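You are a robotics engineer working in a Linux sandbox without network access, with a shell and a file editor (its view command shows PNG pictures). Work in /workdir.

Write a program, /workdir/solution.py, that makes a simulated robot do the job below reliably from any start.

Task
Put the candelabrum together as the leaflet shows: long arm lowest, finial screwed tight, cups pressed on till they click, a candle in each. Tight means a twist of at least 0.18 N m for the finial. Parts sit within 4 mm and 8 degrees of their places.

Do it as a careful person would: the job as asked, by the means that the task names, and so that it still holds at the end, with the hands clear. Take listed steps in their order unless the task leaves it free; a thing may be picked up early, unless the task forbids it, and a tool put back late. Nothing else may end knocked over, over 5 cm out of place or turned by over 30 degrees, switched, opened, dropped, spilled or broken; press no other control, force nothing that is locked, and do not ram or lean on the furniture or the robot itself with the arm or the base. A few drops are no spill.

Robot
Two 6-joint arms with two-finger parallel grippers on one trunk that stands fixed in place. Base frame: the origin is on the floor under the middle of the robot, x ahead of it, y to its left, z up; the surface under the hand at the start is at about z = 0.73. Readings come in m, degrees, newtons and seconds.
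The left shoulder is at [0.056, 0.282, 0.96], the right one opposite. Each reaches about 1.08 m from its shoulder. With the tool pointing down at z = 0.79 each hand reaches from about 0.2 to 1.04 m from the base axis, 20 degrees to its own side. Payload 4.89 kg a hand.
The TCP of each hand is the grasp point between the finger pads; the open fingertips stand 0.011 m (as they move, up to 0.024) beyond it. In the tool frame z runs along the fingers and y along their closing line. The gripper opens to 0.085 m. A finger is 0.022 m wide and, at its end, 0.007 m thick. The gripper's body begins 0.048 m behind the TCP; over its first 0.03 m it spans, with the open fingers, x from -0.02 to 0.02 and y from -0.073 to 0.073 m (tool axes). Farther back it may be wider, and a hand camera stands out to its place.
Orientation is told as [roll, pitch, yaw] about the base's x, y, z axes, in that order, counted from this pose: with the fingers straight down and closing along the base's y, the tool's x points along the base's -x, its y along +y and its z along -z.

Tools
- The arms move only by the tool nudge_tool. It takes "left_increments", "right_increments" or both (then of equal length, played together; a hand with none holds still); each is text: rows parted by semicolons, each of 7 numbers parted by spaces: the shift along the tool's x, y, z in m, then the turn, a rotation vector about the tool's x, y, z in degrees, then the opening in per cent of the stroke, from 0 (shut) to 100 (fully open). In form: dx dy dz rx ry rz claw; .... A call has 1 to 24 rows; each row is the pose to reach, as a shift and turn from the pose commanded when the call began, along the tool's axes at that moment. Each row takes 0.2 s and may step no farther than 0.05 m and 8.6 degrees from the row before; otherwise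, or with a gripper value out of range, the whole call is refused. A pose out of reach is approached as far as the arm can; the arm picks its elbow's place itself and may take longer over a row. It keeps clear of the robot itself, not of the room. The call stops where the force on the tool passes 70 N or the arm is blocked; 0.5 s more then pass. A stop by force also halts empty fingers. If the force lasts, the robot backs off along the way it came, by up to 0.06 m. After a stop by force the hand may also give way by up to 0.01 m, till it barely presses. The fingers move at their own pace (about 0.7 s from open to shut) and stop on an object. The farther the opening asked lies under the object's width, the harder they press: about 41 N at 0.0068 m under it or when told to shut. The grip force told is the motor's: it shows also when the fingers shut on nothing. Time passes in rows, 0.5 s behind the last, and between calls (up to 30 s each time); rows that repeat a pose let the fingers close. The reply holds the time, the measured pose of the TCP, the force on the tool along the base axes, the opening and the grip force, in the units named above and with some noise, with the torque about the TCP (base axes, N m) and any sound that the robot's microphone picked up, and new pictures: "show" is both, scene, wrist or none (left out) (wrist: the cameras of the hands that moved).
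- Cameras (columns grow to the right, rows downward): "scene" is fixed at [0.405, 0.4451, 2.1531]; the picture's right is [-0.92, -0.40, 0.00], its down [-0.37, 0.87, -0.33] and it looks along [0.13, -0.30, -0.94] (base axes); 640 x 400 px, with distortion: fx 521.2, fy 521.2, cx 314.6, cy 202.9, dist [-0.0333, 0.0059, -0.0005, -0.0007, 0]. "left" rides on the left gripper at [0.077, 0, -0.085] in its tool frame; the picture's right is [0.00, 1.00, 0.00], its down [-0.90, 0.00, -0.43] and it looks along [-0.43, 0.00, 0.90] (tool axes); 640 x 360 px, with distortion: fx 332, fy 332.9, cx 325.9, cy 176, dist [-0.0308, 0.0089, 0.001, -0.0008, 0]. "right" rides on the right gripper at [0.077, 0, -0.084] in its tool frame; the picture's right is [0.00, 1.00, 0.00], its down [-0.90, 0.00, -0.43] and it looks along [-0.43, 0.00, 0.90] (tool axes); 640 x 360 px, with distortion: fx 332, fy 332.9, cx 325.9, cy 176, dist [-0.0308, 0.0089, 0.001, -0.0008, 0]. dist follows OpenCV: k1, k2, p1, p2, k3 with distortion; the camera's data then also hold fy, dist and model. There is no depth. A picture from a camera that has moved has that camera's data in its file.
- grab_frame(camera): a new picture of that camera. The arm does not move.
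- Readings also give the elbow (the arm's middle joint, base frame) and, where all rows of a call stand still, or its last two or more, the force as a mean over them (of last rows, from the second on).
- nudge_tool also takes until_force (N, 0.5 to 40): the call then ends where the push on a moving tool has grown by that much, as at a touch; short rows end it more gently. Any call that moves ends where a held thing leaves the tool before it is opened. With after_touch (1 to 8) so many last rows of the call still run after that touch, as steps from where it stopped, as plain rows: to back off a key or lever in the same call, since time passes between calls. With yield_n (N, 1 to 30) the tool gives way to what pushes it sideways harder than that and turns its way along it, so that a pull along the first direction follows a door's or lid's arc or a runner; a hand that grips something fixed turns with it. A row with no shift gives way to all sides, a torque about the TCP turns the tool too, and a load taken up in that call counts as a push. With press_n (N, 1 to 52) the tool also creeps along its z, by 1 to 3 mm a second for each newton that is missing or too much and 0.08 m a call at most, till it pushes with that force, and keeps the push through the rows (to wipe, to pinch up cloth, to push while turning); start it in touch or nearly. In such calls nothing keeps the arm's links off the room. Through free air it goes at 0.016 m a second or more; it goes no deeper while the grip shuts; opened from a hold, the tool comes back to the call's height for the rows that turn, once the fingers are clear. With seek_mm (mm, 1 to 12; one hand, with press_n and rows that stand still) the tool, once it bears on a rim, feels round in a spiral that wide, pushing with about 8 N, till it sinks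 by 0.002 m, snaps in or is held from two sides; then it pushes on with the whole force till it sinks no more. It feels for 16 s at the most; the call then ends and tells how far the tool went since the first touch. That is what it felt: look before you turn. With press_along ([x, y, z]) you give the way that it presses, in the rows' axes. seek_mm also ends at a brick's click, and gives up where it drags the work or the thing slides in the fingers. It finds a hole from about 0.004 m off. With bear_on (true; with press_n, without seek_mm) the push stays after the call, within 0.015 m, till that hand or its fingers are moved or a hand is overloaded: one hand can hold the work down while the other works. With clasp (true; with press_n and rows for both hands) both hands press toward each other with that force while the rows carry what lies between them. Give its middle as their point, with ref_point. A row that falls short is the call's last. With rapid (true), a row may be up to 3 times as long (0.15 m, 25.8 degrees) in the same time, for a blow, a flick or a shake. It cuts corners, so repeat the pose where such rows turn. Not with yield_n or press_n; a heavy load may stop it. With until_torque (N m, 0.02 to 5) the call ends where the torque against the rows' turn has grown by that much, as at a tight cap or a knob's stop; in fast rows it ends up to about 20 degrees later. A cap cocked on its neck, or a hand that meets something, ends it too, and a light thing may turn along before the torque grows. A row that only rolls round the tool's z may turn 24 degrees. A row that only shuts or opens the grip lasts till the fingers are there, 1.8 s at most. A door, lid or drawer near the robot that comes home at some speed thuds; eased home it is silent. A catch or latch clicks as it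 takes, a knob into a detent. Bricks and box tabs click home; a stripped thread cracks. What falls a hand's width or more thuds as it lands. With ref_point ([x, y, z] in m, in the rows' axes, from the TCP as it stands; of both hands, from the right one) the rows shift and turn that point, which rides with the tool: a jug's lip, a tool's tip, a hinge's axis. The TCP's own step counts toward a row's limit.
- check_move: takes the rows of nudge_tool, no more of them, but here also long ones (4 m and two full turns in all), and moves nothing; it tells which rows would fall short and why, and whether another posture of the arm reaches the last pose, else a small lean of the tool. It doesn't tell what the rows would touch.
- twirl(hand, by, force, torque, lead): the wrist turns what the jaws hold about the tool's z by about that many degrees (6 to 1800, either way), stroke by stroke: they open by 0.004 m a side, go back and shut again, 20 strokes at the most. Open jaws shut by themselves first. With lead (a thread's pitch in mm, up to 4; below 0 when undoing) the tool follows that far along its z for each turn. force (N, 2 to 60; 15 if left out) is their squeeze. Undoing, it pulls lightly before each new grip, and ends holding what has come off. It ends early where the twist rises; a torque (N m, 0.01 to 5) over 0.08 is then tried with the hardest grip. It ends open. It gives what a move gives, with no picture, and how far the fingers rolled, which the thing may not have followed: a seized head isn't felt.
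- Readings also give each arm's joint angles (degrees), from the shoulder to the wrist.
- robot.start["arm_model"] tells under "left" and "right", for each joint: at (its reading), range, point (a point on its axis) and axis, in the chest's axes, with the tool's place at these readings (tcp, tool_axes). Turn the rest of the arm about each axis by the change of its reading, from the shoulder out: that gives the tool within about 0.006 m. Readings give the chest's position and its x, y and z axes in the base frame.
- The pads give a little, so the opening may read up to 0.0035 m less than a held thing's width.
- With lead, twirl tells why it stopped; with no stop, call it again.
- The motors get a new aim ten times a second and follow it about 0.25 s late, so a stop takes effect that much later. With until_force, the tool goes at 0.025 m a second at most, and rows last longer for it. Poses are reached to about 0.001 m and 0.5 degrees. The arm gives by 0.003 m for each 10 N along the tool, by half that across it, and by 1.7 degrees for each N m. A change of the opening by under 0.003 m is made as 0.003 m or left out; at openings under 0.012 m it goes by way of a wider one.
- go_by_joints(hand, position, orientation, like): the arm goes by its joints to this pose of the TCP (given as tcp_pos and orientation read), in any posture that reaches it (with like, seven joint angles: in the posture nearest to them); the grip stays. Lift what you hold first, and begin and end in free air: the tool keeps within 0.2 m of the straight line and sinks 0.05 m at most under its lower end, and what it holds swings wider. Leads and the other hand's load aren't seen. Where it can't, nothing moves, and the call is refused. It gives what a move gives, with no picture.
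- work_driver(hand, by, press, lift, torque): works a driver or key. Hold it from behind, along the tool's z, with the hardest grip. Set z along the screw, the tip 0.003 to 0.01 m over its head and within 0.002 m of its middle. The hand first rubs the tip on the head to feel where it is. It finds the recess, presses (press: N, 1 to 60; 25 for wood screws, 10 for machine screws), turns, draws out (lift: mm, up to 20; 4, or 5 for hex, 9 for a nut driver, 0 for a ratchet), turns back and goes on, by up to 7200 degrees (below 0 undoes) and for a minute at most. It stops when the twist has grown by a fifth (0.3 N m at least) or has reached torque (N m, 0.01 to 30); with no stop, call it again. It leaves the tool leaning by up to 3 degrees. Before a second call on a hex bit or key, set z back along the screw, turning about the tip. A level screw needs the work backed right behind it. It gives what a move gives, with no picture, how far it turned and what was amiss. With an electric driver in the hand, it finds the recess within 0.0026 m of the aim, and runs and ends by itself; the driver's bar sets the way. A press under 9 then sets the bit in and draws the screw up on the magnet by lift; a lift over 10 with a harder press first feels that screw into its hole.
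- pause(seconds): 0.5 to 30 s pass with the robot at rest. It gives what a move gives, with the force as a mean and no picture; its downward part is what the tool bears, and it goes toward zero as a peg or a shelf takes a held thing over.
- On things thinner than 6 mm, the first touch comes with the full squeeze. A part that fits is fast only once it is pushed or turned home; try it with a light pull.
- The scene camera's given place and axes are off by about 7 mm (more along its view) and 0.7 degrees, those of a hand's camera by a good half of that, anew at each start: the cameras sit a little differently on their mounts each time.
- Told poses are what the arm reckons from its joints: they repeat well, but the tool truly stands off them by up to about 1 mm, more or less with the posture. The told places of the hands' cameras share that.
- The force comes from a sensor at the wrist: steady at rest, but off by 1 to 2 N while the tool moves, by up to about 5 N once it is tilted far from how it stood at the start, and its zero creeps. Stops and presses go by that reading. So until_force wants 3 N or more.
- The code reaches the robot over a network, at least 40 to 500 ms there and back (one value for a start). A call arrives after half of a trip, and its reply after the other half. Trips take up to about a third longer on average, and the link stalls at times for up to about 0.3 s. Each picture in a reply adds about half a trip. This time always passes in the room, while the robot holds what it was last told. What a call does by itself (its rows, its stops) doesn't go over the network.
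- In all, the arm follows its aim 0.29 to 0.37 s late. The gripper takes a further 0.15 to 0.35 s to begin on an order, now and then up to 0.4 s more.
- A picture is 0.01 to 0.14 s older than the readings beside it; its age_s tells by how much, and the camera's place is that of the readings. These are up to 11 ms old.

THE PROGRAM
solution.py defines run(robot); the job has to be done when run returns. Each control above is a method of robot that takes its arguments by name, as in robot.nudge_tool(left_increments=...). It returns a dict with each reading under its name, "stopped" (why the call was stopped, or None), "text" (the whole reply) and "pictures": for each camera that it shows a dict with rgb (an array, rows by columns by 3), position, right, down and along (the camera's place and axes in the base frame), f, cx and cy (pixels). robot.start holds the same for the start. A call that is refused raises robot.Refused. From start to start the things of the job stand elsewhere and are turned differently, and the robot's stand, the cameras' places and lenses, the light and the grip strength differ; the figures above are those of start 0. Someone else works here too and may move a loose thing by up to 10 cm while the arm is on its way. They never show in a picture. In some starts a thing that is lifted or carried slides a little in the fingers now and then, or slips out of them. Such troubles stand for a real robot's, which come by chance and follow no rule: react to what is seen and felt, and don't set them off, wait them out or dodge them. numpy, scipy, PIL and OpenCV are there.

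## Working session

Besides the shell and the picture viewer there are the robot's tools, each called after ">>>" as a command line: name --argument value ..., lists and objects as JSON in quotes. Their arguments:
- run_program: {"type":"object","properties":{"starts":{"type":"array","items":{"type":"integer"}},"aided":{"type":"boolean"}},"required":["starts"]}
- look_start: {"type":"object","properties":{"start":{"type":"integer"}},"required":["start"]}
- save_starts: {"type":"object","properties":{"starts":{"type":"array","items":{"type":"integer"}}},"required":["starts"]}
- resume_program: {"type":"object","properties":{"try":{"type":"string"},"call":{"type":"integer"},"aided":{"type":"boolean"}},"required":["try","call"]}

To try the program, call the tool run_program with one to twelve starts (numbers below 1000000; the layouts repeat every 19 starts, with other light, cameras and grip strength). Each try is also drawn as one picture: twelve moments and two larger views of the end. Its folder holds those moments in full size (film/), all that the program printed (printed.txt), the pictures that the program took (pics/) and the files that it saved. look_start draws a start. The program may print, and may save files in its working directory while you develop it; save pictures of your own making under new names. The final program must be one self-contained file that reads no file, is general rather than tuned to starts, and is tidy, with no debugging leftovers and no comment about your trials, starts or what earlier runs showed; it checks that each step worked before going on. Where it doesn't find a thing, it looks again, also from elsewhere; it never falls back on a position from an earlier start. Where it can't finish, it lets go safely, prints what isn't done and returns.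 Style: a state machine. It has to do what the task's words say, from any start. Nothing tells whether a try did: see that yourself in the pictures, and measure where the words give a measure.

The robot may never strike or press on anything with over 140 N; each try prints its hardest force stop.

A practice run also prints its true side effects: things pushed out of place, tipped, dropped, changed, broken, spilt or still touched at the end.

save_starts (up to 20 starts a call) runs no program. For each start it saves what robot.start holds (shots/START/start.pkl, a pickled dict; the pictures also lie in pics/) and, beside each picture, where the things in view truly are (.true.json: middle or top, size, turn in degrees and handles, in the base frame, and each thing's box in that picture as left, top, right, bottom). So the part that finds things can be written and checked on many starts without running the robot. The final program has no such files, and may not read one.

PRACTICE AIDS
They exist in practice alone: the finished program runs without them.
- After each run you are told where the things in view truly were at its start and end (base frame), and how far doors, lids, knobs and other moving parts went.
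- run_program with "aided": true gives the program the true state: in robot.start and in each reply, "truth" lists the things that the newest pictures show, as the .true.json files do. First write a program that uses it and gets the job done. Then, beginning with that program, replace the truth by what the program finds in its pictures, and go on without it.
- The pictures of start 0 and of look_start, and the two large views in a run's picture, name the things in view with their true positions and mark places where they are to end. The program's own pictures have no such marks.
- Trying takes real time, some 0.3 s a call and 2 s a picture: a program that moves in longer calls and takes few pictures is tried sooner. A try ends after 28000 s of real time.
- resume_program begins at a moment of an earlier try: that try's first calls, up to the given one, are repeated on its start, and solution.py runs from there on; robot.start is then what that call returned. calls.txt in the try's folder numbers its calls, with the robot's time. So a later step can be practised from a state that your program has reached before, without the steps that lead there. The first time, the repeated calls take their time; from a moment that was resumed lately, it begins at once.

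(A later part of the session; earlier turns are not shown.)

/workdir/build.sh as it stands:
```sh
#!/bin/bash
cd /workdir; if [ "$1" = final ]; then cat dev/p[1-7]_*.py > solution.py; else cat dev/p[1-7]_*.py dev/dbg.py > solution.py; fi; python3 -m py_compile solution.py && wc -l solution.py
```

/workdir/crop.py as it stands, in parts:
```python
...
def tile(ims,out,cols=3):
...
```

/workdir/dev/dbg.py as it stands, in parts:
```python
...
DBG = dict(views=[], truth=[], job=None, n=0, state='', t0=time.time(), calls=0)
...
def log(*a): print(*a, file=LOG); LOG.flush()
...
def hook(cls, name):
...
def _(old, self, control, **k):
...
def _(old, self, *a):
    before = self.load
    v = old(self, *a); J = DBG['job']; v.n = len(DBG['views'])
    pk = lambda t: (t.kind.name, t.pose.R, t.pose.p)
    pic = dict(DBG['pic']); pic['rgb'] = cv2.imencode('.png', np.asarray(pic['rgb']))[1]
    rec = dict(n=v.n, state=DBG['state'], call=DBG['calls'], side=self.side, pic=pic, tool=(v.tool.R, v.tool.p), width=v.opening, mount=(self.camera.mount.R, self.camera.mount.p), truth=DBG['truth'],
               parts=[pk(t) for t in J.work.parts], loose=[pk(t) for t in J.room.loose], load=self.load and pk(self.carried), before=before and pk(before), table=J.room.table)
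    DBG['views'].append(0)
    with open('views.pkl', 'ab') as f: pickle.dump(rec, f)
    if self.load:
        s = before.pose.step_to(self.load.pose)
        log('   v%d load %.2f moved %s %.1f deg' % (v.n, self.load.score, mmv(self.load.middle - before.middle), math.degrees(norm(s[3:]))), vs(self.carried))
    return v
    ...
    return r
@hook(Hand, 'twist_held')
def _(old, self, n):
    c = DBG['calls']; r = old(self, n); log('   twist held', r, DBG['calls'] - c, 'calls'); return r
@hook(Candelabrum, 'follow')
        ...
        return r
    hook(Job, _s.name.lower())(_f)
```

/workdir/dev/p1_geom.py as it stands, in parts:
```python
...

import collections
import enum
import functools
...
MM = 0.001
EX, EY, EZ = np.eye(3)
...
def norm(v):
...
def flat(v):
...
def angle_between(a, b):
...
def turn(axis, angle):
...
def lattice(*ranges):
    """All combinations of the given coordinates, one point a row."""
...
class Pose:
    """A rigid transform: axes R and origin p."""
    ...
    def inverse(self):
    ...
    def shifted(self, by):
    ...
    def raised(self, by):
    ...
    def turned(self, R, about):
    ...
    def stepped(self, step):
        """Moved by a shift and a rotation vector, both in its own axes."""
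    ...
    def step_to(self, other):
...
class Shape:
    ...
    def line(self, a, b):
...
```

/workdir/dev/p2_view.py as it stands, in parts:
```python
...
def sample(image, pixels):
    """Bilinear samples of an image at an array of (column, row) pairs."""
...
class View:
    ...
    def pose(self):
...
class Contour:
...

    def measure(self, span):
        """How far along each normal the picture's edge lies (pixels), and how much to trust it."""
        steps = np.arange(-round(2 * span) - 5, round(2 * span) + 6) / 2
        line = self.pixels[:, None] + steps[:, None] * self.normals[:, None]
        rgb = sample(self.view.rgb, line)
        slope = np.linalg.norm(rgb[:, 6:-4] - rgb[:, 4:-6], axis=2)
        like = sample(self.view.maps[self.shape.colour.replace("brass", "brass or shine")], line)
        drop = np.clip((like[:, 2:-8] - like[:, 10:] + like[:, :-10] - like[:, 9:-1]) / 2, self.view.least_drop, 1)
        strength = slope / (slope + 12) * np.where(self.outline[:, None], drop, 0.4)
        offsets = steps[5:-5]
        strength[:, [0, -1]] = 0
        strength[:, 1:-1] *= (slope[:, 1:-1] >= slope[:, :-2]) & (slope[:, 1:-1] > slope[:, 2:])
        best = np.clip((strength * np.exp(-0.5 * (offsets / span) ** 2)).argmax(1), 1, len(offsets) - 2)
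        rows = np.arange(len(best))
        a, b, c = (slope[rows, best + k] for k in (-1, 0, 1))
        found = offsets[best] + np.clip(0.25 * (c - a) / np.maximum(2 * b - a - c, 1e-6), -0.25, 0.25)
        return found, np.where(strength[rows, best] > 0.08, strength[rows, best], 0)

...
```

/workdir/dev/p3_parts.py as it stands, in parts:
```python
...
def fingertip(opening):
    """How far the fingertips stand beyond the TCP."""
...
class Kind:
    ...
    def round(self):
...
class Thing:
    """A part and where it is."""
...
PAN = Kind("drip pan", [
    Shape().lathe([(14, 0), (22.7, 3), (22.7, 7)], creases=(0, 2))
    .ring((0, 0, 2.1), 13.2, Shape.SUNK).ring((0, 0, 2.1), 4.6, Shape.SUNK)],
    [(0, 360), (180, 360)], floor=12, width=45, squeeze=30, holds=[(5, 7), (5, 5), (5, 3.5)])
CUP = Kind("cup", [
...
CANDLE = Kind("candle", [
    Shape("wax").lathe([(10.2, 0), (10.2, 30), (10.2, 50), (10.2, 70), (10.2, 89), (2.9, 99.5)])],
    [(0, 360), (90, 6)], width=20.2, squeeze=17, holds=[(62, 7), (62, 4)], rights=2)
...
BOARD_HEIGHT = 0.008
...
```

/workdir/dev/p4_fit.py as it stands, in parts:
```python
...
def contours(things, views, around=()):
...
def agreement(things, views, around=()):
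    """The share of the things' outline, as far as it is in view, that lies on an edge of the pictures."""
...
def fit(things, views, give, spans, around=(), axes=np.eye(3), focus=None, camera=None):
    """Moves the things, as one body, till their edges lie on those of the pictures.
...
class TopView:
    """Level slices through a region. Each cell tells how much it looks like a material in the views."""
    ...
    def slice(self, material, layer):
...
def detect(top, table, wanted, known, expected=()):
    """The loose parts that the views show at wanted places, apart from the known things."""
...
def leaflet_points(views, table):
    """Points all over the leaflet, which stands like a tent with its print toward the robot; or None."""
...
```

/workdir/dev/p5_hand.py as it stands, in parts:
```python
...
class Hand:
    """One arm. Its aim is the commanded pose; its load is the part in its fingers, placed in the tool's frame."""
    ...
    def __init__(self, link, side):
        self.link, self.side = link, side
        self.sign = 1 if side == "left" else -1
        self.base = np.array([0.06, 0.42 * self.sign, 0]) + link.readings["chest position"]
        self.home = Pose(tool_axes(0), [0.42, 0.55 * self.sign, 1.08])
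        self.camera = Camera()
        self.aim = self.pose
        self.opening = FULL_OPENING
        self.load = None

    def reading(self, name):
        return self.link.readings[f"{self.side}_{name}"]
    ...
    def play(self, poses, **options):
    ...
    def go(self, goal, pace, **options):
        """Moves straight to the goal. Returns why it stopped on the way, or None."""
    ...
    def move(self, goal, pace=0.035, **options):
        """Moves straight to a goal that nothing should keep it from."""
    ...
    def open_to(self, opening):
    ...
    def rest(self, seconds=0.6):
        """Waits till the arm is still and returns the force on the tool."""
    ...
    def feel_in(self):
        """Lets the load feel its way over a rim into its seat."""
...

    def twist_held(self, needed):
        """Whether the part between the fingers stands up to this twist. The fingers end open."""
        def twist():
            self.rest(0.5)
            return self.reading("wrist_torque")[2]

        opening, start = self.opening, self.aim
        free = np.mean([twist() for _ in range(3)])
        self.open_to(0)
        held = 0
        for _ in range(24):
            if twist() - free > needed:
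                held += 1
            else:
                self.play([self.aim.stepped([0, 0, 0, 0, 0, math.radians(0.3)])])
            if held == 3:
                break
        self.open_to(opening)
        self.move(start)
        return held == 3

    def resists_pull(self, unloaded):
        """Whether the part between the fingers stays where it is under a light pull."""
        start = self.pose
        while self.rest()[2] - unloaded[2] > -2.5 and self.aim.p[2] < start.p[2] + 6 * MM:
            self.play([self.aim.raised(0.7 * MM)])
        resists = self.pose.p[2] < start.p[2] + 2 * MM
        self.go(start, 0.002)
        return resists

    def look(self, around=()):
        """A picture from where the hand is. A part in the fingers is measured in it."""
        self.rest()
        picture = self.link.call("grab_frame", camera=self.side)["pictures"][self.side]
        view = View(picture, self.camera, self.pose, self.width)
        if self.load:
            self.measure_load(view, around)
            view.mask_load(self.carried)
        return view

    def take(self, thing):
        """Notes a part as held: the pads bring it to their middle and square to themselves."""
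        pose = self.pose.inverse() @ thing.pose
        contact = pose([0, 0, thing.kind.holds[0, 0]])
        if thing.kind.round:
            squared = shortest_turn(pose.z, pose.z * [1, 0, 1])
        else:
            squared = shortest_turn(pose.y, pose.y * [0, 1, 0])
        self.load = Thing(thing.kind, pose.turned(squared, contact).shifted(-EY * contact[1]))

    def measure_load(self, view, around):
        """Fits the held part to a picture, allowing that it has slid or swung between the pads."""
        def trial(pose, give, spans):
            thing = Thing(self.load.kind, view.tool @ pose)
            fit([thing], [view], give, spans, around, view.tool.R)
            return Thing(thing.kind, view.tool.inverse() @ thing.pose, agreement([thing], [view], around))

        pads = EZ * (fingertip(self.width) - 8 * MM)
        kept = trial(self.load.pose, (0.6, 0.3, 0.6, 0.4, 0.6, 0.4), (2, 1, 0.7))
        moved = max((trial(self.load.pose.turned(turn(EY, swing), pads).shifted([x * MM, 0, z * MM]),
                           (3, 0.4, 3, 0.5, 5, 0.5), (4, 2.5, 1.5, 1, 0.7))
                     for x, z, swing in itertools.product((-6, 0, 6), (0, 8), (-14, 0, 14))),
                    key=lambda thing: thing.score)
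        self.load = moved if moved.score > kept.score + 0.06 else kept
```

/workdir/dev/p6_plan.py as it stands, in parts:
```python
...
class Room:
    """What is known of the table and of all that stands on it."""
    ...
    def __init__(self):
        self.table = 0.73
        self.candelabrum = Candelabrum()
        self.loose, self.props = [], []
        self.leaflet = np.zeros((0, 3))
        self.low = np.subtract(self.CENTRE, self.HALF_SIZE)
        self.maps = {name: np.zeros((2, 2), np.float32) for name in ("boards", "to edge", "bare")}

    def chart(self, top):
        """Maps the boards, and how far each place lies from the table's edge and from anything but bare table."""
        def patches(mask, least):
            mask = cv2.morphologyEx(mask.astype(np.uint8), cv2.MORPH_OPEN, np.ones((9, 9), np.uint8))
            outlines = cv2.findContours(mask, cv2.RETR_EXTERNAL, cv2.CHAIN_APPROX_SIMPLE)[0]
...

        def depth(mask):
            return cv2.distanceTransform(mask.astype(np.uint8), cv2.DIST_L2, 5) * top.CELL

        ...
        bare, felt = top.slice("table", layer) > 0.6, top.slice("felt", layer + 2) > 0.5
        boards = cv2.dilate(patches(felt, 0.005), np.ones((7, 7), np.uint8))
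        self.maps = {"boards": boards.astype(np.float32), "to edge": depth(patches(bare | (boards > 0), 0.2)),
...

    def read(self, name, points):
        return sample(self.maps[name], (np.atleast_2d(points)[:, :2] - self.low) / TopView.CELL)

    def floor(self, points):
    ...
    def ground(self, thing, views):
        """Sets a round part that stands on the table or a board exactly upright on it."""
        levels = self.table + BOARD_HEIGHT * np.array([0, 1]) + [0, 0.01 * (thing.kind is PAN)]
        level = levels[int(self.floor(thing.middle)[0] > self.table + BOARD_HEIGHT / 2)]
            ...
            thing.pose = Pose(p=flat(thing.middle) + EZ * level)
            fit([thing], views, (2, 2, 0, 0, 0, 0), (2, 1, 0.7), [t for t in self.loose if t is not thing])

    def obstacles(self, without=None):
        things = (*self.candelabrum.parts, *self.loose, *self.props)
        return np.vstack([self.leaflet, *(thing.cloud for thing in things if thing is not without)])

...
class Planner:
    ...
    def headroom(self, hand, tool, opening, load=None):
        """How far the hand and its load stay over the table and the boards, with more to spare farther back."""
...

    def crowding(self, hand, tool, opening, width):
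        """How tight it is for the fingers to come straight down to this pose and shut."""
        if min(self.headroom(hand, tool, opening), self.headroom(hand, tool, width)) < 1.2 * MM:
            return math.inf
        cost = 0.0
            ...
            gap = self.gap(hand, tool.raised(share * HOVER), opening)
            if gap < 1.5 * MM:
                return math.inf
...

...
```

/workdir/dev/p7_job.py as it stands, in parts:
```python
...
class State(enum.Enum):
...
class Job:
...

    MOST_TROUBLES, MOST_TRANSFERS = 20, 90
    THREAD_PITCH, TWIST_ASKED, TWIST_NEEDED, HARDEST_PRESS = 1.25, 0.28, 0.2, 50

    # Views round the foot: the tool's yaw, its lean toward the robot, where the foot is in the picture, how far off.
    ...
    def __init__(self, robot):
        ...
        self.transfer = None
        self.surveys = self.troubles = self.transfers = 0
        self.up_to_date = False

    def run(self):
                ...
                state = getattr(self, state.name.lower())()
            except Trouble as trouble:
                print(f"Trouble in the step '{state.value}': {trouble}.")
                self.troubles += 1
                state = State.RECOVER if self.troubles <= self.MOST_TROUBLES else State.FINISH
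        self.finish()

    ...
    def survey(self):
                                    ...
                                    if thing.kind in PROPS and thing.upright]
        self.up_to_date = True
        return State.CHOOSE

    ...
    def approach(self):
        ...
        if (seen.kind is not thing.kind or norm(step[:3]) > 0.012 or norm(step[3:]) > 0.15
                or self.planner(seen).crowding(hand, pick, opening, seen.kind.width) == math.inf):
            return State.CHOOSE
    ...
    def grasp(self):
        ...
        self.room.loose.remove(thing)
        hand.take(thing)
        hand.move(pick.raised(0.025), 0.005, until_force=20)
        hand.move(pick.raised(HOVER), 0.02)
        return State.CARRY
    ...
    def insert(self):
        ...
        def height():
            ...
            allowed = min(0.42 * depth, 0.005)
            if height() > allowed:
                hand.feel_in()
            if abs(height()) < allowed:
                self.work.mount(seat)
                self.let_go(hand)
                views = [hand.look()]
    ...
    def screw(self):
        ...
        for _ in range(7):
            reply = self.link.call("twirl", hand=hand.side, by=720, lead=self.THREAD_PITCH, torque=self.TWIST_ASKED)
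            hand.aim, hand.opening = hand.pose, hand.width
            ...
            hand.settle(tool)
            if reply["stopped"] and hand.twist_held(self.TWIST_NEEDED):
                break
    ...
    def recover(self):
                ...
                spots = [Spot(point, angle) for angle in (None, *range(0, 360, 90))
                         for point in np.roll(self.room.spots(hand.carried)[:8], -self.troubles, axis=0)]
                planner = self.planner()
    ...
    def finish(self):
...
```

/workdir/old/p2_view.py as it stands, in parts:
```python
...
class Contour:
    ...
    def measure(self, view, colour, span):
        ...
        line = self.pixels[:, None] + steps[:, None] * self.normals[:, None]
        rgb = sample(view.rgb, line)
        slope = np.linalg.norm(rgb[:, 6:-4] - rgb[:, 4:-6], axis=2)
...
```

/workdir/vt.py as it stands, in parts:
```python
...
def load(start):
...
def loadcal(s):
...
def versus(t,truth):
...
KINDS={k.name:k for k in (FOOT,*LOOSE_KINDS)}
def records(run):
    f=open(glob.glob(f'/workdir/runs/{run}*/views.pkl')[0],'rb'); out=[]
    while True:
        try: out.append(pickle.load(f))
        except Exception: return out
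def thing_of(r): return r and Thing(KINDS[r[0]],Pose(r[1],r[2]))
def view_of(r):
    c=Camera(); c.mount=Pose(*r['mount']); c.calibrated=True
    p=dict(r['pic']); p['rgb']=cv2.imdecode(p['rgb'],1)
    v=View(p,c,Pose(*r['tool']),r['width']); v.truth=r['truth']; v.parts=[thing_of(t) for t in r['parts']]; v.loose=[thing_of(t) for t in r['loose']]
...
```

```bash
cd /workdir && cat > ev_held.py <<'EOF'
from vt import *
import sys
R=records(sys.argv[1]); floor=float(sys.argv[2]); ref=None; rows=[]
def trial(kind,v,pose,give,spans,around):
    thing = Thing(kind, v.tool @ pose)
    fit([thing], [v], give, spans, around, v.tool.R)
    return Thing(thing.kind, v.tool.inverse() @ thing.pose, agreement([thing], [v], around))
for r in R:
    if not r['load']: ref=None; continue
    v=view_of(r); v.least_drop=floor; around=v.parts if r['state']=='INSERT' else ()
    if ref is None: ref=v.before
    pads = EZ * (fingertip(v.opening) - 8 * MM)
    kept=trial(ref.kind,v,ref.pose,(0.6, 0.3, 0.6, 0.4, 0.6, 0.4), (2, 1, 0.7),around)
    mv=max((trial(ref.kind,v,ref.pose.turned(turn(EY, swing), pads).shifted([x * MM, 0, z * MM]),(3, 0.4, 3, 0.5, 5, 0.5), (4, 2.5, 1.5, 1, 0.7),around) for x, z, swing in itertools.product((-6, 0, 6), (0, 8), (-14, 0, 14))),key=lambda t:t.score)
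    u=versus(Thing(ref.kind,v.tool@mv.pose),v.truth)[1]
    print(r['n'],ref.kind.name,'kept %.2f'%kept.score,((kept.middle-ref.middle)*1000).round(1),'moved %.2f'%mv.score,((mv.middle-ref.middle)*1000).round(1),'%.0f deg'%angle_between(mv.pose.z,ref.pose.z),u)
EOF
export OMP_NUM_THREADS=1; python3 ev_held.py 016_start100 0.3
```

```text
40 long arm kept 0.90 [ 0.  -0.1 -0.4] moved 0.92 [ 1.  -0.2 -2.1] 2 deg err [-0.7  1.   0.2] yaw -0 tilt 4/3
41 long arm kept 0.90 [ 0.1 -0.1 -0.1] moved 0.90 [ 0.3 -0.1 -0.5] 1 deg err [ 0.1 -0.4 -1. ] yaw 0 tilt 1/1
42 long arm kept 0.89 [-0.2 -0.2 -0.1] moved 0.90 [-0.  -0.2 -0.6] 1 deg err [ 0.6 -0.5 -1.9] yaw 0 tilt 1/0
54 short arm kept 0.89 [-0.4  0.1  0.2] moved 0.90 [-0.4  0.1  0.2] 0 deg err [-0.2  0.7 -1. ] yaw 0 tilt 1/0
55 short arm kept 0.92 [-0.2  0.1  0.2] moved 0.92 [-0.2  0.2  0.2] 0 deg err [-0.4 -0.1 -0.4] yaw -0 tilt 0/1
56 short arm kept 0.91 [-0.3 -0.1  0.3] moved 0.91 [-0.3 -0.1  0.3] 0 deg err [-0.1  0.5 -1. ] yaw 0 tilt 0/1
60 cup kept 0.68 [-0.1 -0.1 -0.6] moved 0.69 [ 0.3 -0.1 -1.2] 0 deg err [ 0.1 -0.8  0.4] yaw -0 tilt 90/90
61 cup kept 0.91 [ 0.  -0.2 -0.8] moved 0.92 [ 0.5 -0.2 -1.4] 1 deg err [-0.1 -0.4  1.5] yaw 0 tilt 8/8
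64 finial kept 0.81 [ 0.1 -0.1  0. ] moved 0.81 [-0.  -0.1  0.3] 2 deg err [-0.4 -0.1  0.4] yaw 0 tilt 91/90
65 finial kept 0.90 [ 0.1  0.1 -0.1] moved 0.91 [ 0.2  0.1 -0.3] 1 deg err [-0.5  0.8  0.7] yaw 0 tilt 1/2
68 finial kept 0.82 [-0.3 -0.2 -0.4] moved 0.83 [-1.2 -0.3  0.4] 0 deg err [ 1.3 -1.1 -0.5] yaw 0 tilt 0/0
69 finial kept 0.90 [-0.3 -0.1 -0.3] moved 0.90 [-0.3 -0.2 -0.3] 0 deg err [ 0.3  0.  -0.3] yaw 0 tilt 1/0
70 finial kept 0.86 [-0.4  0.  -0.5] moved 0.87 [-0.7 -0.  -0.3] 0 deg err [0.6 0.9 0.4] yaw 0 tilt 0/0
76 drip pan kept 0.90 [-0.1 -0.1  0.1] moved 0.91 [-1.3 -0.2  1.8] 2 deg err [ 0.5  0.4 -1.1] yaw 0 tilt 1/0
77 drip pan kept 0.95 [-0.3 -0.  -0.1] moved 0.95 [-0.5 -0.   0.2] 1 deg err [ 0.1 -0.3 -0.2] yaw 0 tilt 0/1
78 drip pan kept 0.93 [-0.2 -0.   0.1] moved 0.94 [-0.7 -0.   0.7] 1 deg err [ 0.2  0.6 -0.3] yaw 0 tilt 1/1
82 drip pan kept 0.63 [-0.8 -0.1 -0.5] moved 0.74 [-2.2 -0.3  2.6] 9 deg err [ 1.1  3.8 -5. ] yaw 0 tilt 5/1
83 drip pan kept 0.76 [ 0.6  0.3 -1.8] moved 0.95 [ 0.8  0.2 -1.7] 5 deg err [0.7 0.7 0. ] yaw 0 tilt 0/1
84 drip pan kept 0.74 [ 0.2  0.1 -0.7] moved 0.93 [ 0.3  0.1 -1.6] 5 deg err [ 0.4  0.2 -0.6] yaw 0 tilt 2/2
88 drip pan kept 0.77 [-0.1 -0.1 -0.2] moved 0.80 [-2.  -0.2  2.7] 3 deg err [ 1.4  1.3 -3.1] yaw 0 tilt 1/0
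89 drip pan kept 0.84 [0.1 0.1 0.1] moved 0.84 [0.  0.1 0.2] 1 deg err [-0.6  0.5 -0.6] yaw 0 tilt 1/2
90 drip pan kept 0.80 [ 0.3 -0.2 -0.1] moved 0.83 [-0.5 -0.2  0.8] 3 deg err [-0.   0.  -1.5] yaw 0 tilt 4/3
94 drip pan kept 0.87 [-0.5  0.1  0.5] moved 0.88 [-0.8  0.1  0.9] 0 deg err [ 0.3  0.5 -0.4] yaw 0 tilt 1/0
95 drip pan kept 0.91 [-0.2  0.1  0.5] moved 0.91 [-1.   0.2  1.5] 1 deg err [ 0.8 -0.6 -1.2] yaw 0 tilt 1/1
96 drip pan kept 0.87 [-0.2 -0.3  0.4] moved 0.87 [-0.6 -0.3  1. ] 0 deg err [ 0.3 -0.4 -0.6] yaw 0 tilt 0/1
102 cup kept 0.81 [-0.1  0.2 -0.3] moved 0.81 [0.6 0.1 6.3] 16 deg err [-1.7 -1.8 -4.8] yaw 1 tilt 74/90
103 cup kept 0.84 [ 0.4 -0.2 -0.1] moved 0.89 [ 1.1 -0.2  5. ] 12 deg err [-1.6  3.7 -1.6] yaw 0 tilt 12/0
104 cup kept 0.83 [ 0.4 -0.2 -0.1] moved 0.89 [ 1.2 -0.2  5.1] 13 deg err [-1.6  3.7 -1.6] yaw 0 tilt 12/0
105 cup kept 0.84 [0.5 0.1 0. ] moved 0.89 [1.1 0.  5.2] 12 deg err [-2.6  3.  -2.9] yaw 0 tilt 0/12
108 cup kept 0.91 [ 0.2  0.  -0.8] moved 0.93 [ 0.8  0.1 -1.6] 0 deg err [-0.8  0.7  1.5] yaw 0 tilt 0/1
109 cup kept 0.94 [ 0.1 -0.  -1.1] moved 0.95 [ 0.5 -0.  -1.7] 0 deg err [-0.4  0.1  1.6] yaw 0 tilt 0/1
110 cup kept 0.90 [-0.2  0.1 -0.9] moved 0.91 [ 0.3  0.1 -1.4] 0 deg err [-0.5 -0.2  1.5] yaw 0 tilt 2/2
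```

```bash
cd /workdir && OMP_NUM_THREADS=1 python3 - <<'EOF'
from vt import *
ims=[]
for s in (100,112,104,109):
    V,cams,truth,foot=loadcal(s); sv=[v for v in V if v.tag=='survey']; room=Room()
    top=TopView(sv,room.CENTRE,room.HALF_SIZE); room.chart(top)
    print([(t['name'][:3],float(room.floor(np.array(t['centre']))[0].round(4))) for t in truth if t['name'] in('drip pan','dinner candle')])
    layer=round(.73/top.LAYER)
    ims.append(cv2.resize((np.dstack([room.maps['boards']*.6,top.slice('table',layer)*.5,top.slice('felt',layer+2)])*255).astype(np.uint8).transpose(1,0,2)[::-1,::-1],None,fx=1,fy=1))
tile(ims,'v/a.png',2)
EOF
```

```text
[('dri', 0.7300000190734863), ('din', 0.7379999756813049), ('dri', 0.7300000190734863), ('din', 0.7379999756813049), ('dri', 0.7300000190734863), ('din', 0.7379999756813049), ('dri', 0.7300000190734863), ('din', 0.7379999756813049)]
[('dri', 0.7300000190734863), ('din', 0.7379999756813049), ('dri', 0.7300000190734863), ('din', 0.7379999756813049), ('dri', 0.7300000190734863), ('din', 0.7379999756813049), ('dri', 0.7300000190734863), ('din', 0.7379999756813049)]
[('dri', 0.7300000190734863), ('din', 0.7379999756813049), ('dri', 0.7300000190734863), ('din', 0.7379999756813049), ('dri', 0.7300000190734863), ('din', 0.7379999756813049), ('dri', 0.7300000190734863), ('din', 0.7379999756813049)]
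[('dri', 0.7300000190734863), ('din', 0.7300000190734863), ('dri', 0.7379999756813049), ('din', 0.7379999756813049), ('dri', 0.7379999756813049), ('din', 0.7379999756813049), ('dri', 0.7379999756813049), ('din', 0.7379999756813049)]
```

View /workdir/v/a.png

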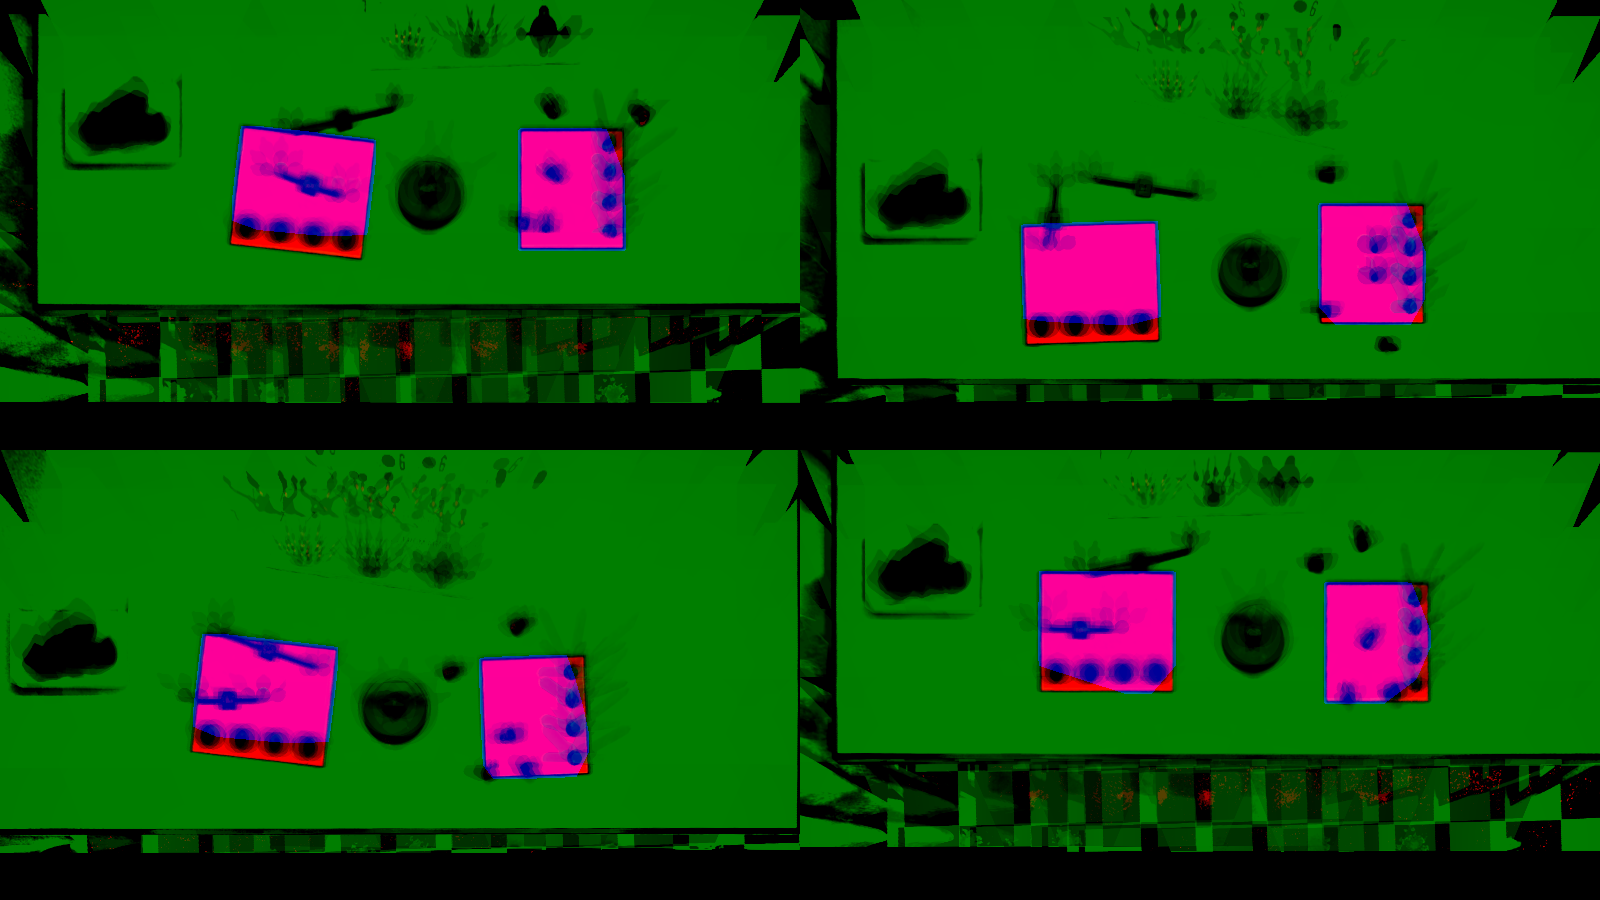

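```bash
cd /workdir && python3 - <<'EOF'
def edit(p,*pairs):
    s=open(p).read()
    for a,b in pairs:
        assert s.count(a)==1,(p,a,s.count(a))
        s=s.replace(a,b)
    open(p,'w').write(s)
def between(p,a,b):
    s=open(p).read(); i=s.index(a); return s[i:s.index(b,i)] if b else s[i:]
open('ed.py','w').write('''def edit(p,*pairs):
    s=open(p).read()
    for a,b in pairs:
        assert s.count(a)==1,(p,a,s.count(a))
        s=s.replace(a,b)
    open(p,'w').write(s)
def between(p,a,b):
    s=open(p).read(); i=s.index(a); return s[i:s.index(b,i)] if b else s[i:]
''')
edit('dev/p2_view.py',
 ('''    def measure(self, span):
        """How far along each normal the picture's edge lies (pixels), and how much to trust it."""
''','''    def measure(self, span, view=None):
        """How far along each normal the picture's edge lies (pixels), and how much to trust it."""
        view = view or self.view
'''),
 ('rgb = sample(self.view.rgb, line)','rgb = sample(view.rgb, line)'),
 ('sample(self.view.maps[self.shape','sample(view.maps[self.shape'),
 ('self.view.least_drop','view.least_drop'))
edit('dev/p3_parts.py',('holds=[(5, 7), (5, 5), (5, 3.5)]','holds=[(5, 11), (5, 7), (5, 3.5)]'))
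edit('dev/p5_hand.py',
 (between('dev/p5_hand.py','    def twist_held','    def resists_pull'),'''    def tighten(self, enough):
        """Turns the part between the fingers on till it stands up to enough twist. The fingers end open.

        Returns the twist that it has borne in two steps at least."""
        opening, start = self.opening, self.aim
        self.rest()
        free, twists = self.reading("wrist_torque")[2], [0.0, 0.0]
        self.open_to(0)
        while len(twists) < 26 and twists[-2] < enough:
            self.play([self.aim.stepped([0, 0, 0, 0, 0, math.radians(1.5)])])
            bisect.insort(twists, self.reading("wrist_torque")[2] - free)
        self.open_to(opening)
        self.move(start)
        return twists[-2]

'''),
 ("        self.load = None\n\n    def reading","        self.load, self.marks = None, []\n\n    def reading"),
 ('''        if self.load:
            self.measure_load(view, around)
''','''        if self.load:
            view.least_drop = 0.3
            self.measure_load(view, around)
            view.least_drop = 0.0
'''),
 ('''.shifted(-EY * contact[1]))
''','''.shifted(-EY * contact[1]))
        self.marks = []
'''),
 (between('dev/p5_hand.py','    def measure_load',None),'''    def unchanged(self, view):
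        """The share of the held part's edges that lie in this picture where they lay when it was last measured."""
        same = total = 0.0
        for contour in self.marks:
            (before, trust), (now, trust_now) = contour.measure(2), contour.measure(2, view)
            weight = (trust > 0.2) * contour.normals[:, 1] ** 2
            same += weight @ ((trust_now > 0) & (np.abs(now - before) < 0.8))
            total += weight.sum()
        return same / max(total, 1)

    def measure_load(self, view, around):
        """Fits the held part to a picture, unless it shows that the part has not slid or swung between the pads."""
        def trial(pose, give, spans):
            thing = Thing(self.load.kind, view.tool @ pose)
            fit([thing], [view], give, spans, around, view.tool.R)
            return Thing(thing.kind, view.tool.inverse() @ thing.pose, agreement([thing], [view], around))

        def merit(thing):
            step = self.load.pose.step_to(thing.pose)
            return thing.score - 6 * norm(thing.middle - self.load.middle) - 0.2 * norm(step[3:])

        if self.unchanged(view) > 0.5:
            return
        pads = EZ * (fingertip(self.width) - 8 * MM)
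        trials = [trial(self.load.pose, (0.6, 0.3, 0.6, 0.4, 0.6, 0.4), (2, 1, 0.7))]
        trials += [trial(self.load.pose.turned(turn(EY, swing), pads).shifted([x * MM, 0, z * MM]),
                         (3, 0.4, 3, 0.5, 5, 0.5), (4, 2.5, 1.5, 1, 0.7))
                   for x, z, swing in itertools.product((-6, 0, 6), (0, 8), (-14, 0, 14))]
        self.load = max(trials, key=merit)
        self.marks = contours([self.carried], [view], around)
'''))
edit('dev/p1_geom.py',('import collections\n','import bisect\nimport collections\n'))
edit('dev/p6_plan.py',
 (between('dev/p6_plan.py','        def patches','        def depth'),'''        def patches(mask, grain, least):
            mask = cv2.morphologyEx(mask.astype(np.uint8), cv2.MORPH_OPEN, np.ones((grain, grain), np.uint8))
            outlines = cv2.findContours(mask, cv2.RETR_EXTERNAL, cv2.CHAIN_APPROX_SIMPLE)[0]
            filled = np.zeros_like(mask)
            for outline in outlines:
                if cv2.contourArea(outline) * top.CELL ** 2 > least:
                    cv2.fillConvexPoly(filled, cv2.convexHull(outline), 1)
            return filled

'''),
 (between('dev/p6_plan.py','        boards = cv2.dilate','    def read('),'''        boards = cv2.dilate(patches(felt, 3, 0.01), np.ones((5, 5), np.uint8))
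        self.maps = {"boards": boards.astype(np.float32), "to edge": depth(patches(bare | (boards > 0), 9, 0.2)),
                     "bare": depth(bare), "covered": depth(~bare & (boards == 0))}

    def note_clutter(self):
        """Takes what covers the table and is no part of the job as a low obstacle."""
        grid = lattice(np.arange(0.3, 1.0, 0.01), np.arange(-0.75, 0.75, 0.01), [self.table + 0.05])
        self.clutter = np.zeros((0, 3))
        unknown = cKDTree(self.obstacles()[:, :2]).query(grid[:, :2])[0] > 0.05
        covered = grid[unknown & (self.read("covered", grid) > 0.012) & (self.read("to edge", grid) > 0.05)]
        if len(covered):
            self.clutter = grid[cKDTree(covered).query(grid)[0] < 0.045]

'''),
 ('''        self.leaflet = np.zeros((0, 3))
''','''        self.leaflet = self.clutter = np.zeros((0, 3))
'''),
 ('for name in ("boards", "to edge", "bare")}','for name in ("boards", "to edge", "bare", "covered")}'),
 (between('dev/p6_plan.py','        levels = self.table','            fit([thing], views, (2, 2, 0'),'''        levels = [self.table, self.table + BOARD_HEIGHT] + [self.table + 0.018] * (thing.kind is PAN)
        levels = levels[:1] if self.floor(thing.middle)[0] < self.table + BOARD_HEIGHT / 2 else levels[1:]
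        level = min(levels, key=lambda level: abs(thing.pose.p[2] - level))
        if thing.kind.round and thing.tilt < 7 and abs(thing.pose.p[2] - level) < (4 + 3 * (thing.kind is CANDLE)) * MM:
            thing.pose = Pose(p=flat(thing.middle) + EZ * level)
'''),
 ('np.vstack([self.leaflet, *(thing','np.vstack([self.leaflet, self.clutter, *(thing'),
 ('''    def crowding(self, hand, tool, opening, width):''','''    def crowding(self, hand, tool, opening, width, margin=1.3 * MM):'''),
 ('self.headroom(hand, tool, width)) < 1.2 * MM','self.headroom(hand, tool, width)) < margin'),
 ('if gap < 1.5 * MM:','if gap < margin:'))
edit('dev/p7_job.py',
 ('''    MOST_TROUBLES, MOST_TRANSFERS = 20, 90
    THREAD_PITCH, TWIST_ASKED, TWIST_NEEDED, HARDEST_PRESS = 1.25, 0.28, 0.2, 50
''','''    MOST_TROUBLES, MOST_REPEATS, MOST_TRANSFERS = 25, 3, 90
    THREAD_PITCH, TWIST_ASKED, TWIST_NEEDED, HARDEST_PRESS = 1.25, 0.29, 0.22, 50
'''),
 ('''        self.surveys = self.troubles = self.transfers = 0
''','''        self.surveys = self.transfers = 0
        self.troubles = []
'''),
 (between('dev/p7_job.py','            except Trouble as trouble:\n                print(f"Trouble','        self.finish()'),'''            except Exception as trouble:
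                print(f"Trouble in the step '{state.value}': {trouble}.")
                self.troubles.append((state, str(trouble), len(self.work.parts)))
                hopeless = (len(self.troubles) > self.MOST_TROUBLES
                            or self.troubles.count(self.troubles[-1]) > self.MOST_REPEATS)
                state = State.FINISH if hopeless else State.RECOVER
'''),
 ('-self.troubles, axis=0','-len(self.troubles), axis=0'),
 ('''        self.up_to_date = True
''','''        room.note_clutter()
        self.up_to_date = True
'''),
 ('crowding(hand, pick, opening, seen.kind.width) ==','crowding(hand, pick, opening, seen.kind.width, 0.2 * MM) =='),
 ('''        hand.take(thing)
''','''        hand.take(thing)
        hand.look()
'''),
 ('''            if height() > allowed:
                hand.feel_in()
''','''            if height() > allowed:
                hand.go(tool.raised(-0.005), 0.002, until_force=9)
            if height() > allowed:
                hand.feel_in()
'''),
 ('torque=self.TWIST_ASKED)','torque=self.TWIST_ASKED / 2)'),
 ('hand.twist_held(self.TWIST_NEEDED)','hand.tighten(self.TWIST_ASKED) > self.TWIST_NEEDED'))
edit('dev/dbg.py',
 ("@hook(Hand, 'twist_held')","@hook(Hand, 'unchanged')\ndef _(old, self, v):\n    DBG['same'] = old(self, v); return DBG['same']\n@hook(Hand, 'tighten')"),
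 ("log('   twist held', r,","log('   twist held %.2f' % r,"),
 ("'   v%d load %.2f moved %s %.1f deg' % (v.n, self.load.score,","'   v%d load same %.2f score %.2f moved %s %.1f deg' % (v.n, DBG['same'], self.load.score,"),
 ("    with open('views.pkl', 'ab') as f: pickle.dump(rec, f)","    with open('views%d.pkl' % (v.n // 80), 'ab') as f: pickle.dump(rec, f)"),
 ("    hook(Job, _s.name.lower())(_f)","    hook(Job, _s.name.lower())(_f)\n@hook(Hand, 'play')\ndef _(old, self, poses, **k):\n    try: return old(self, poses, **k)\n    finally:\n        if DBG['state'] == 'PRESS' and len(poses) == 3: log('     press', self.side, 'z %.1f aim %.1f' % (self.pose.p[2] * 1000, self.aim.p[2] * 1000), self.reading('mean force'))"))
edit('vt.py',(between('vt.py','def records','def thing_of'),'''def records(run):
    out=[]
    for name in sorted(glob.glob(f'/workdir/runs/{run}*/views*.pkl')):
        f=open(name,'rb')
        while True:
            try: out.append(pickle.load(f))
            except Exception: break
    return out
'''))
EOF
./build.sh; rm -f /tmp/world*.pkl; OMP_NUM_THREADS=1 python3 - <<'EOF'
from vt import *
R=records('016_start100')
class FL: readings={'chest position':[0,0,.96],**{s+'_orientation':[0,0,0] for s in('left','right')},'left_tcp_pos':[.42,.55,1.08],'right_tcp_pos':[.42,-.55,1.08]}
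h=Hand(FL,'left'); line=[]
for r in R:
    if not r['load']:
        h.marks=[]
        if line: print(*line); line=[]
        continue
    v=view_of(r); v.least_drop=.3
    if not h.marks: h.marks=contours([v.load],[v]); line=[r['n'],v.load.kind.name]
    else: line.append('%.2f'%h.unchanged(v))
ims=[]
for s in (100,112,104,109):
    V,cams,truth,foot=loadcal(s); sv=[v for v in V if v.tag=='survey']; room=Room()
    top=TopView(sv,room.CENTRE,room.HALF_SIZE); room.chart(top); room.candelabrum.foot.part=foot; room.leaflet=leaflet_points(sv,.73)
    room.loose=detect(top,.73,room.on_table,[foot]); room.note_clutter()
    layer=round(.73/top.LAYER)
    im=(np.dstack([room.maps['boards']*.6,top.slice('table',layer)*.5,top.slice('felt',layer+2)])*255).astype(np.uint8)
    for p in room.clutter: cv2.circle(im,tuple(((p[:2]-room.low)/.002).astype(int)),1,(255,255,255),-1)
    ims.append(cv2.resize(im.transpose(1,0,2)[::-1,::-1],None,fx=.7,fy=.7))
tile(ims,'v/a.png',2)
EOF
```

```text
1975 solution.py
40 long arm 0.96 0.96
54 short arm 0.65 0.59
60 cup 0.93
64 finial 0.84
68 finial 0.97 0.84
76 drip pan 0.94 0.92
82 drip pan 0.94 0.91
88 drip pan 0.59 0.60
94 drip pan 0.82 0.87
102 cup 1.00 1.00 1.00
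108 cup 0.99 0.95
```

View /workdir/v/a.png

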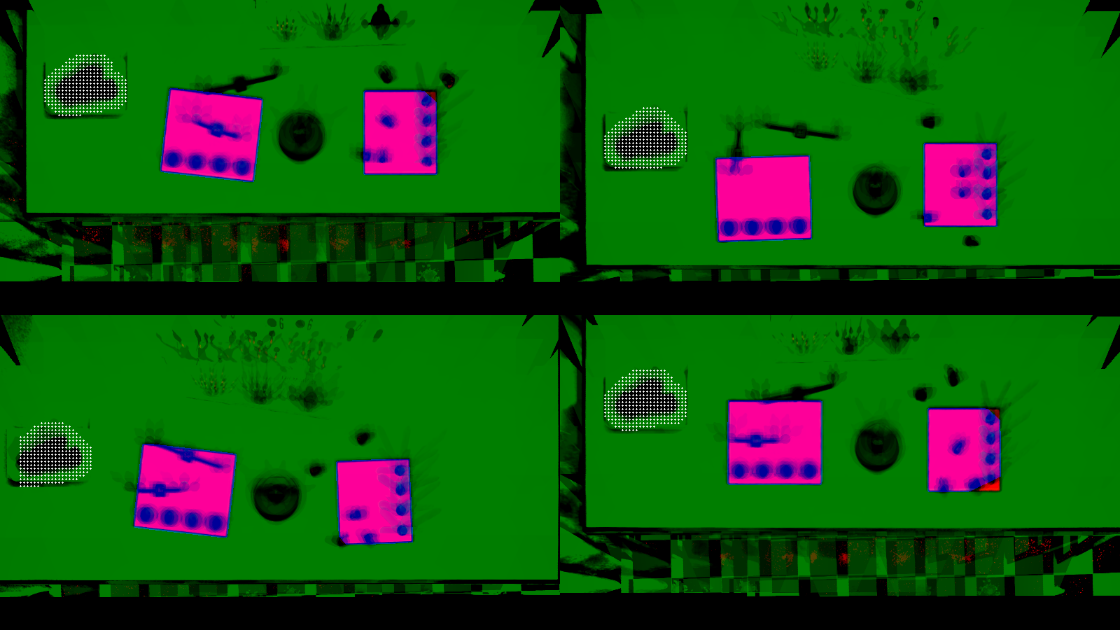

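```bash
cd /workdir && python3 - <<'EOF'
from ed import *
edit('dev/p6_plan.py',
 ('def patches(mask, grain, least):','def patches(mask, grain, least, fill=cv2.convexHull):'),
 ('cv2.fillConvexPoly(filled, cv2.convexHull(outline), 1)','cv2.fillConvexPoly(filled, fill(outline), 1)'),
 ('        def depth(mask):','''        def rectangle(outline):
            return np.round(cv2.boxPoints(cv2.minAreaRect(outline))).astype(np.int32)

        def depth(mask):'''),
 ('patches(felt, 3, 0.01)','patches(felt, 3, 0.01, rectangle)'))
EOF
./build.sh; OMP_NUM_THREADS=1 python3 t14.py 104
```

```text
1978 solution.py
104 [('cup', np.float64(0.47), 'FALSE at [0.583 0.378 0.744] tilt 177')] 16
104 41s loL:5 shL:4 fiRu:17 fiR:1 drL:1 drL:1 drL:1 drL:2 cuRu:14 cuR:1 cuRl:26 cuRu:14 cuR:1 cuRu:14 cuR:1 cuRl:19 cuRu:12 cuR:1 caR:1 caR:1 caR:1 caR:1
```

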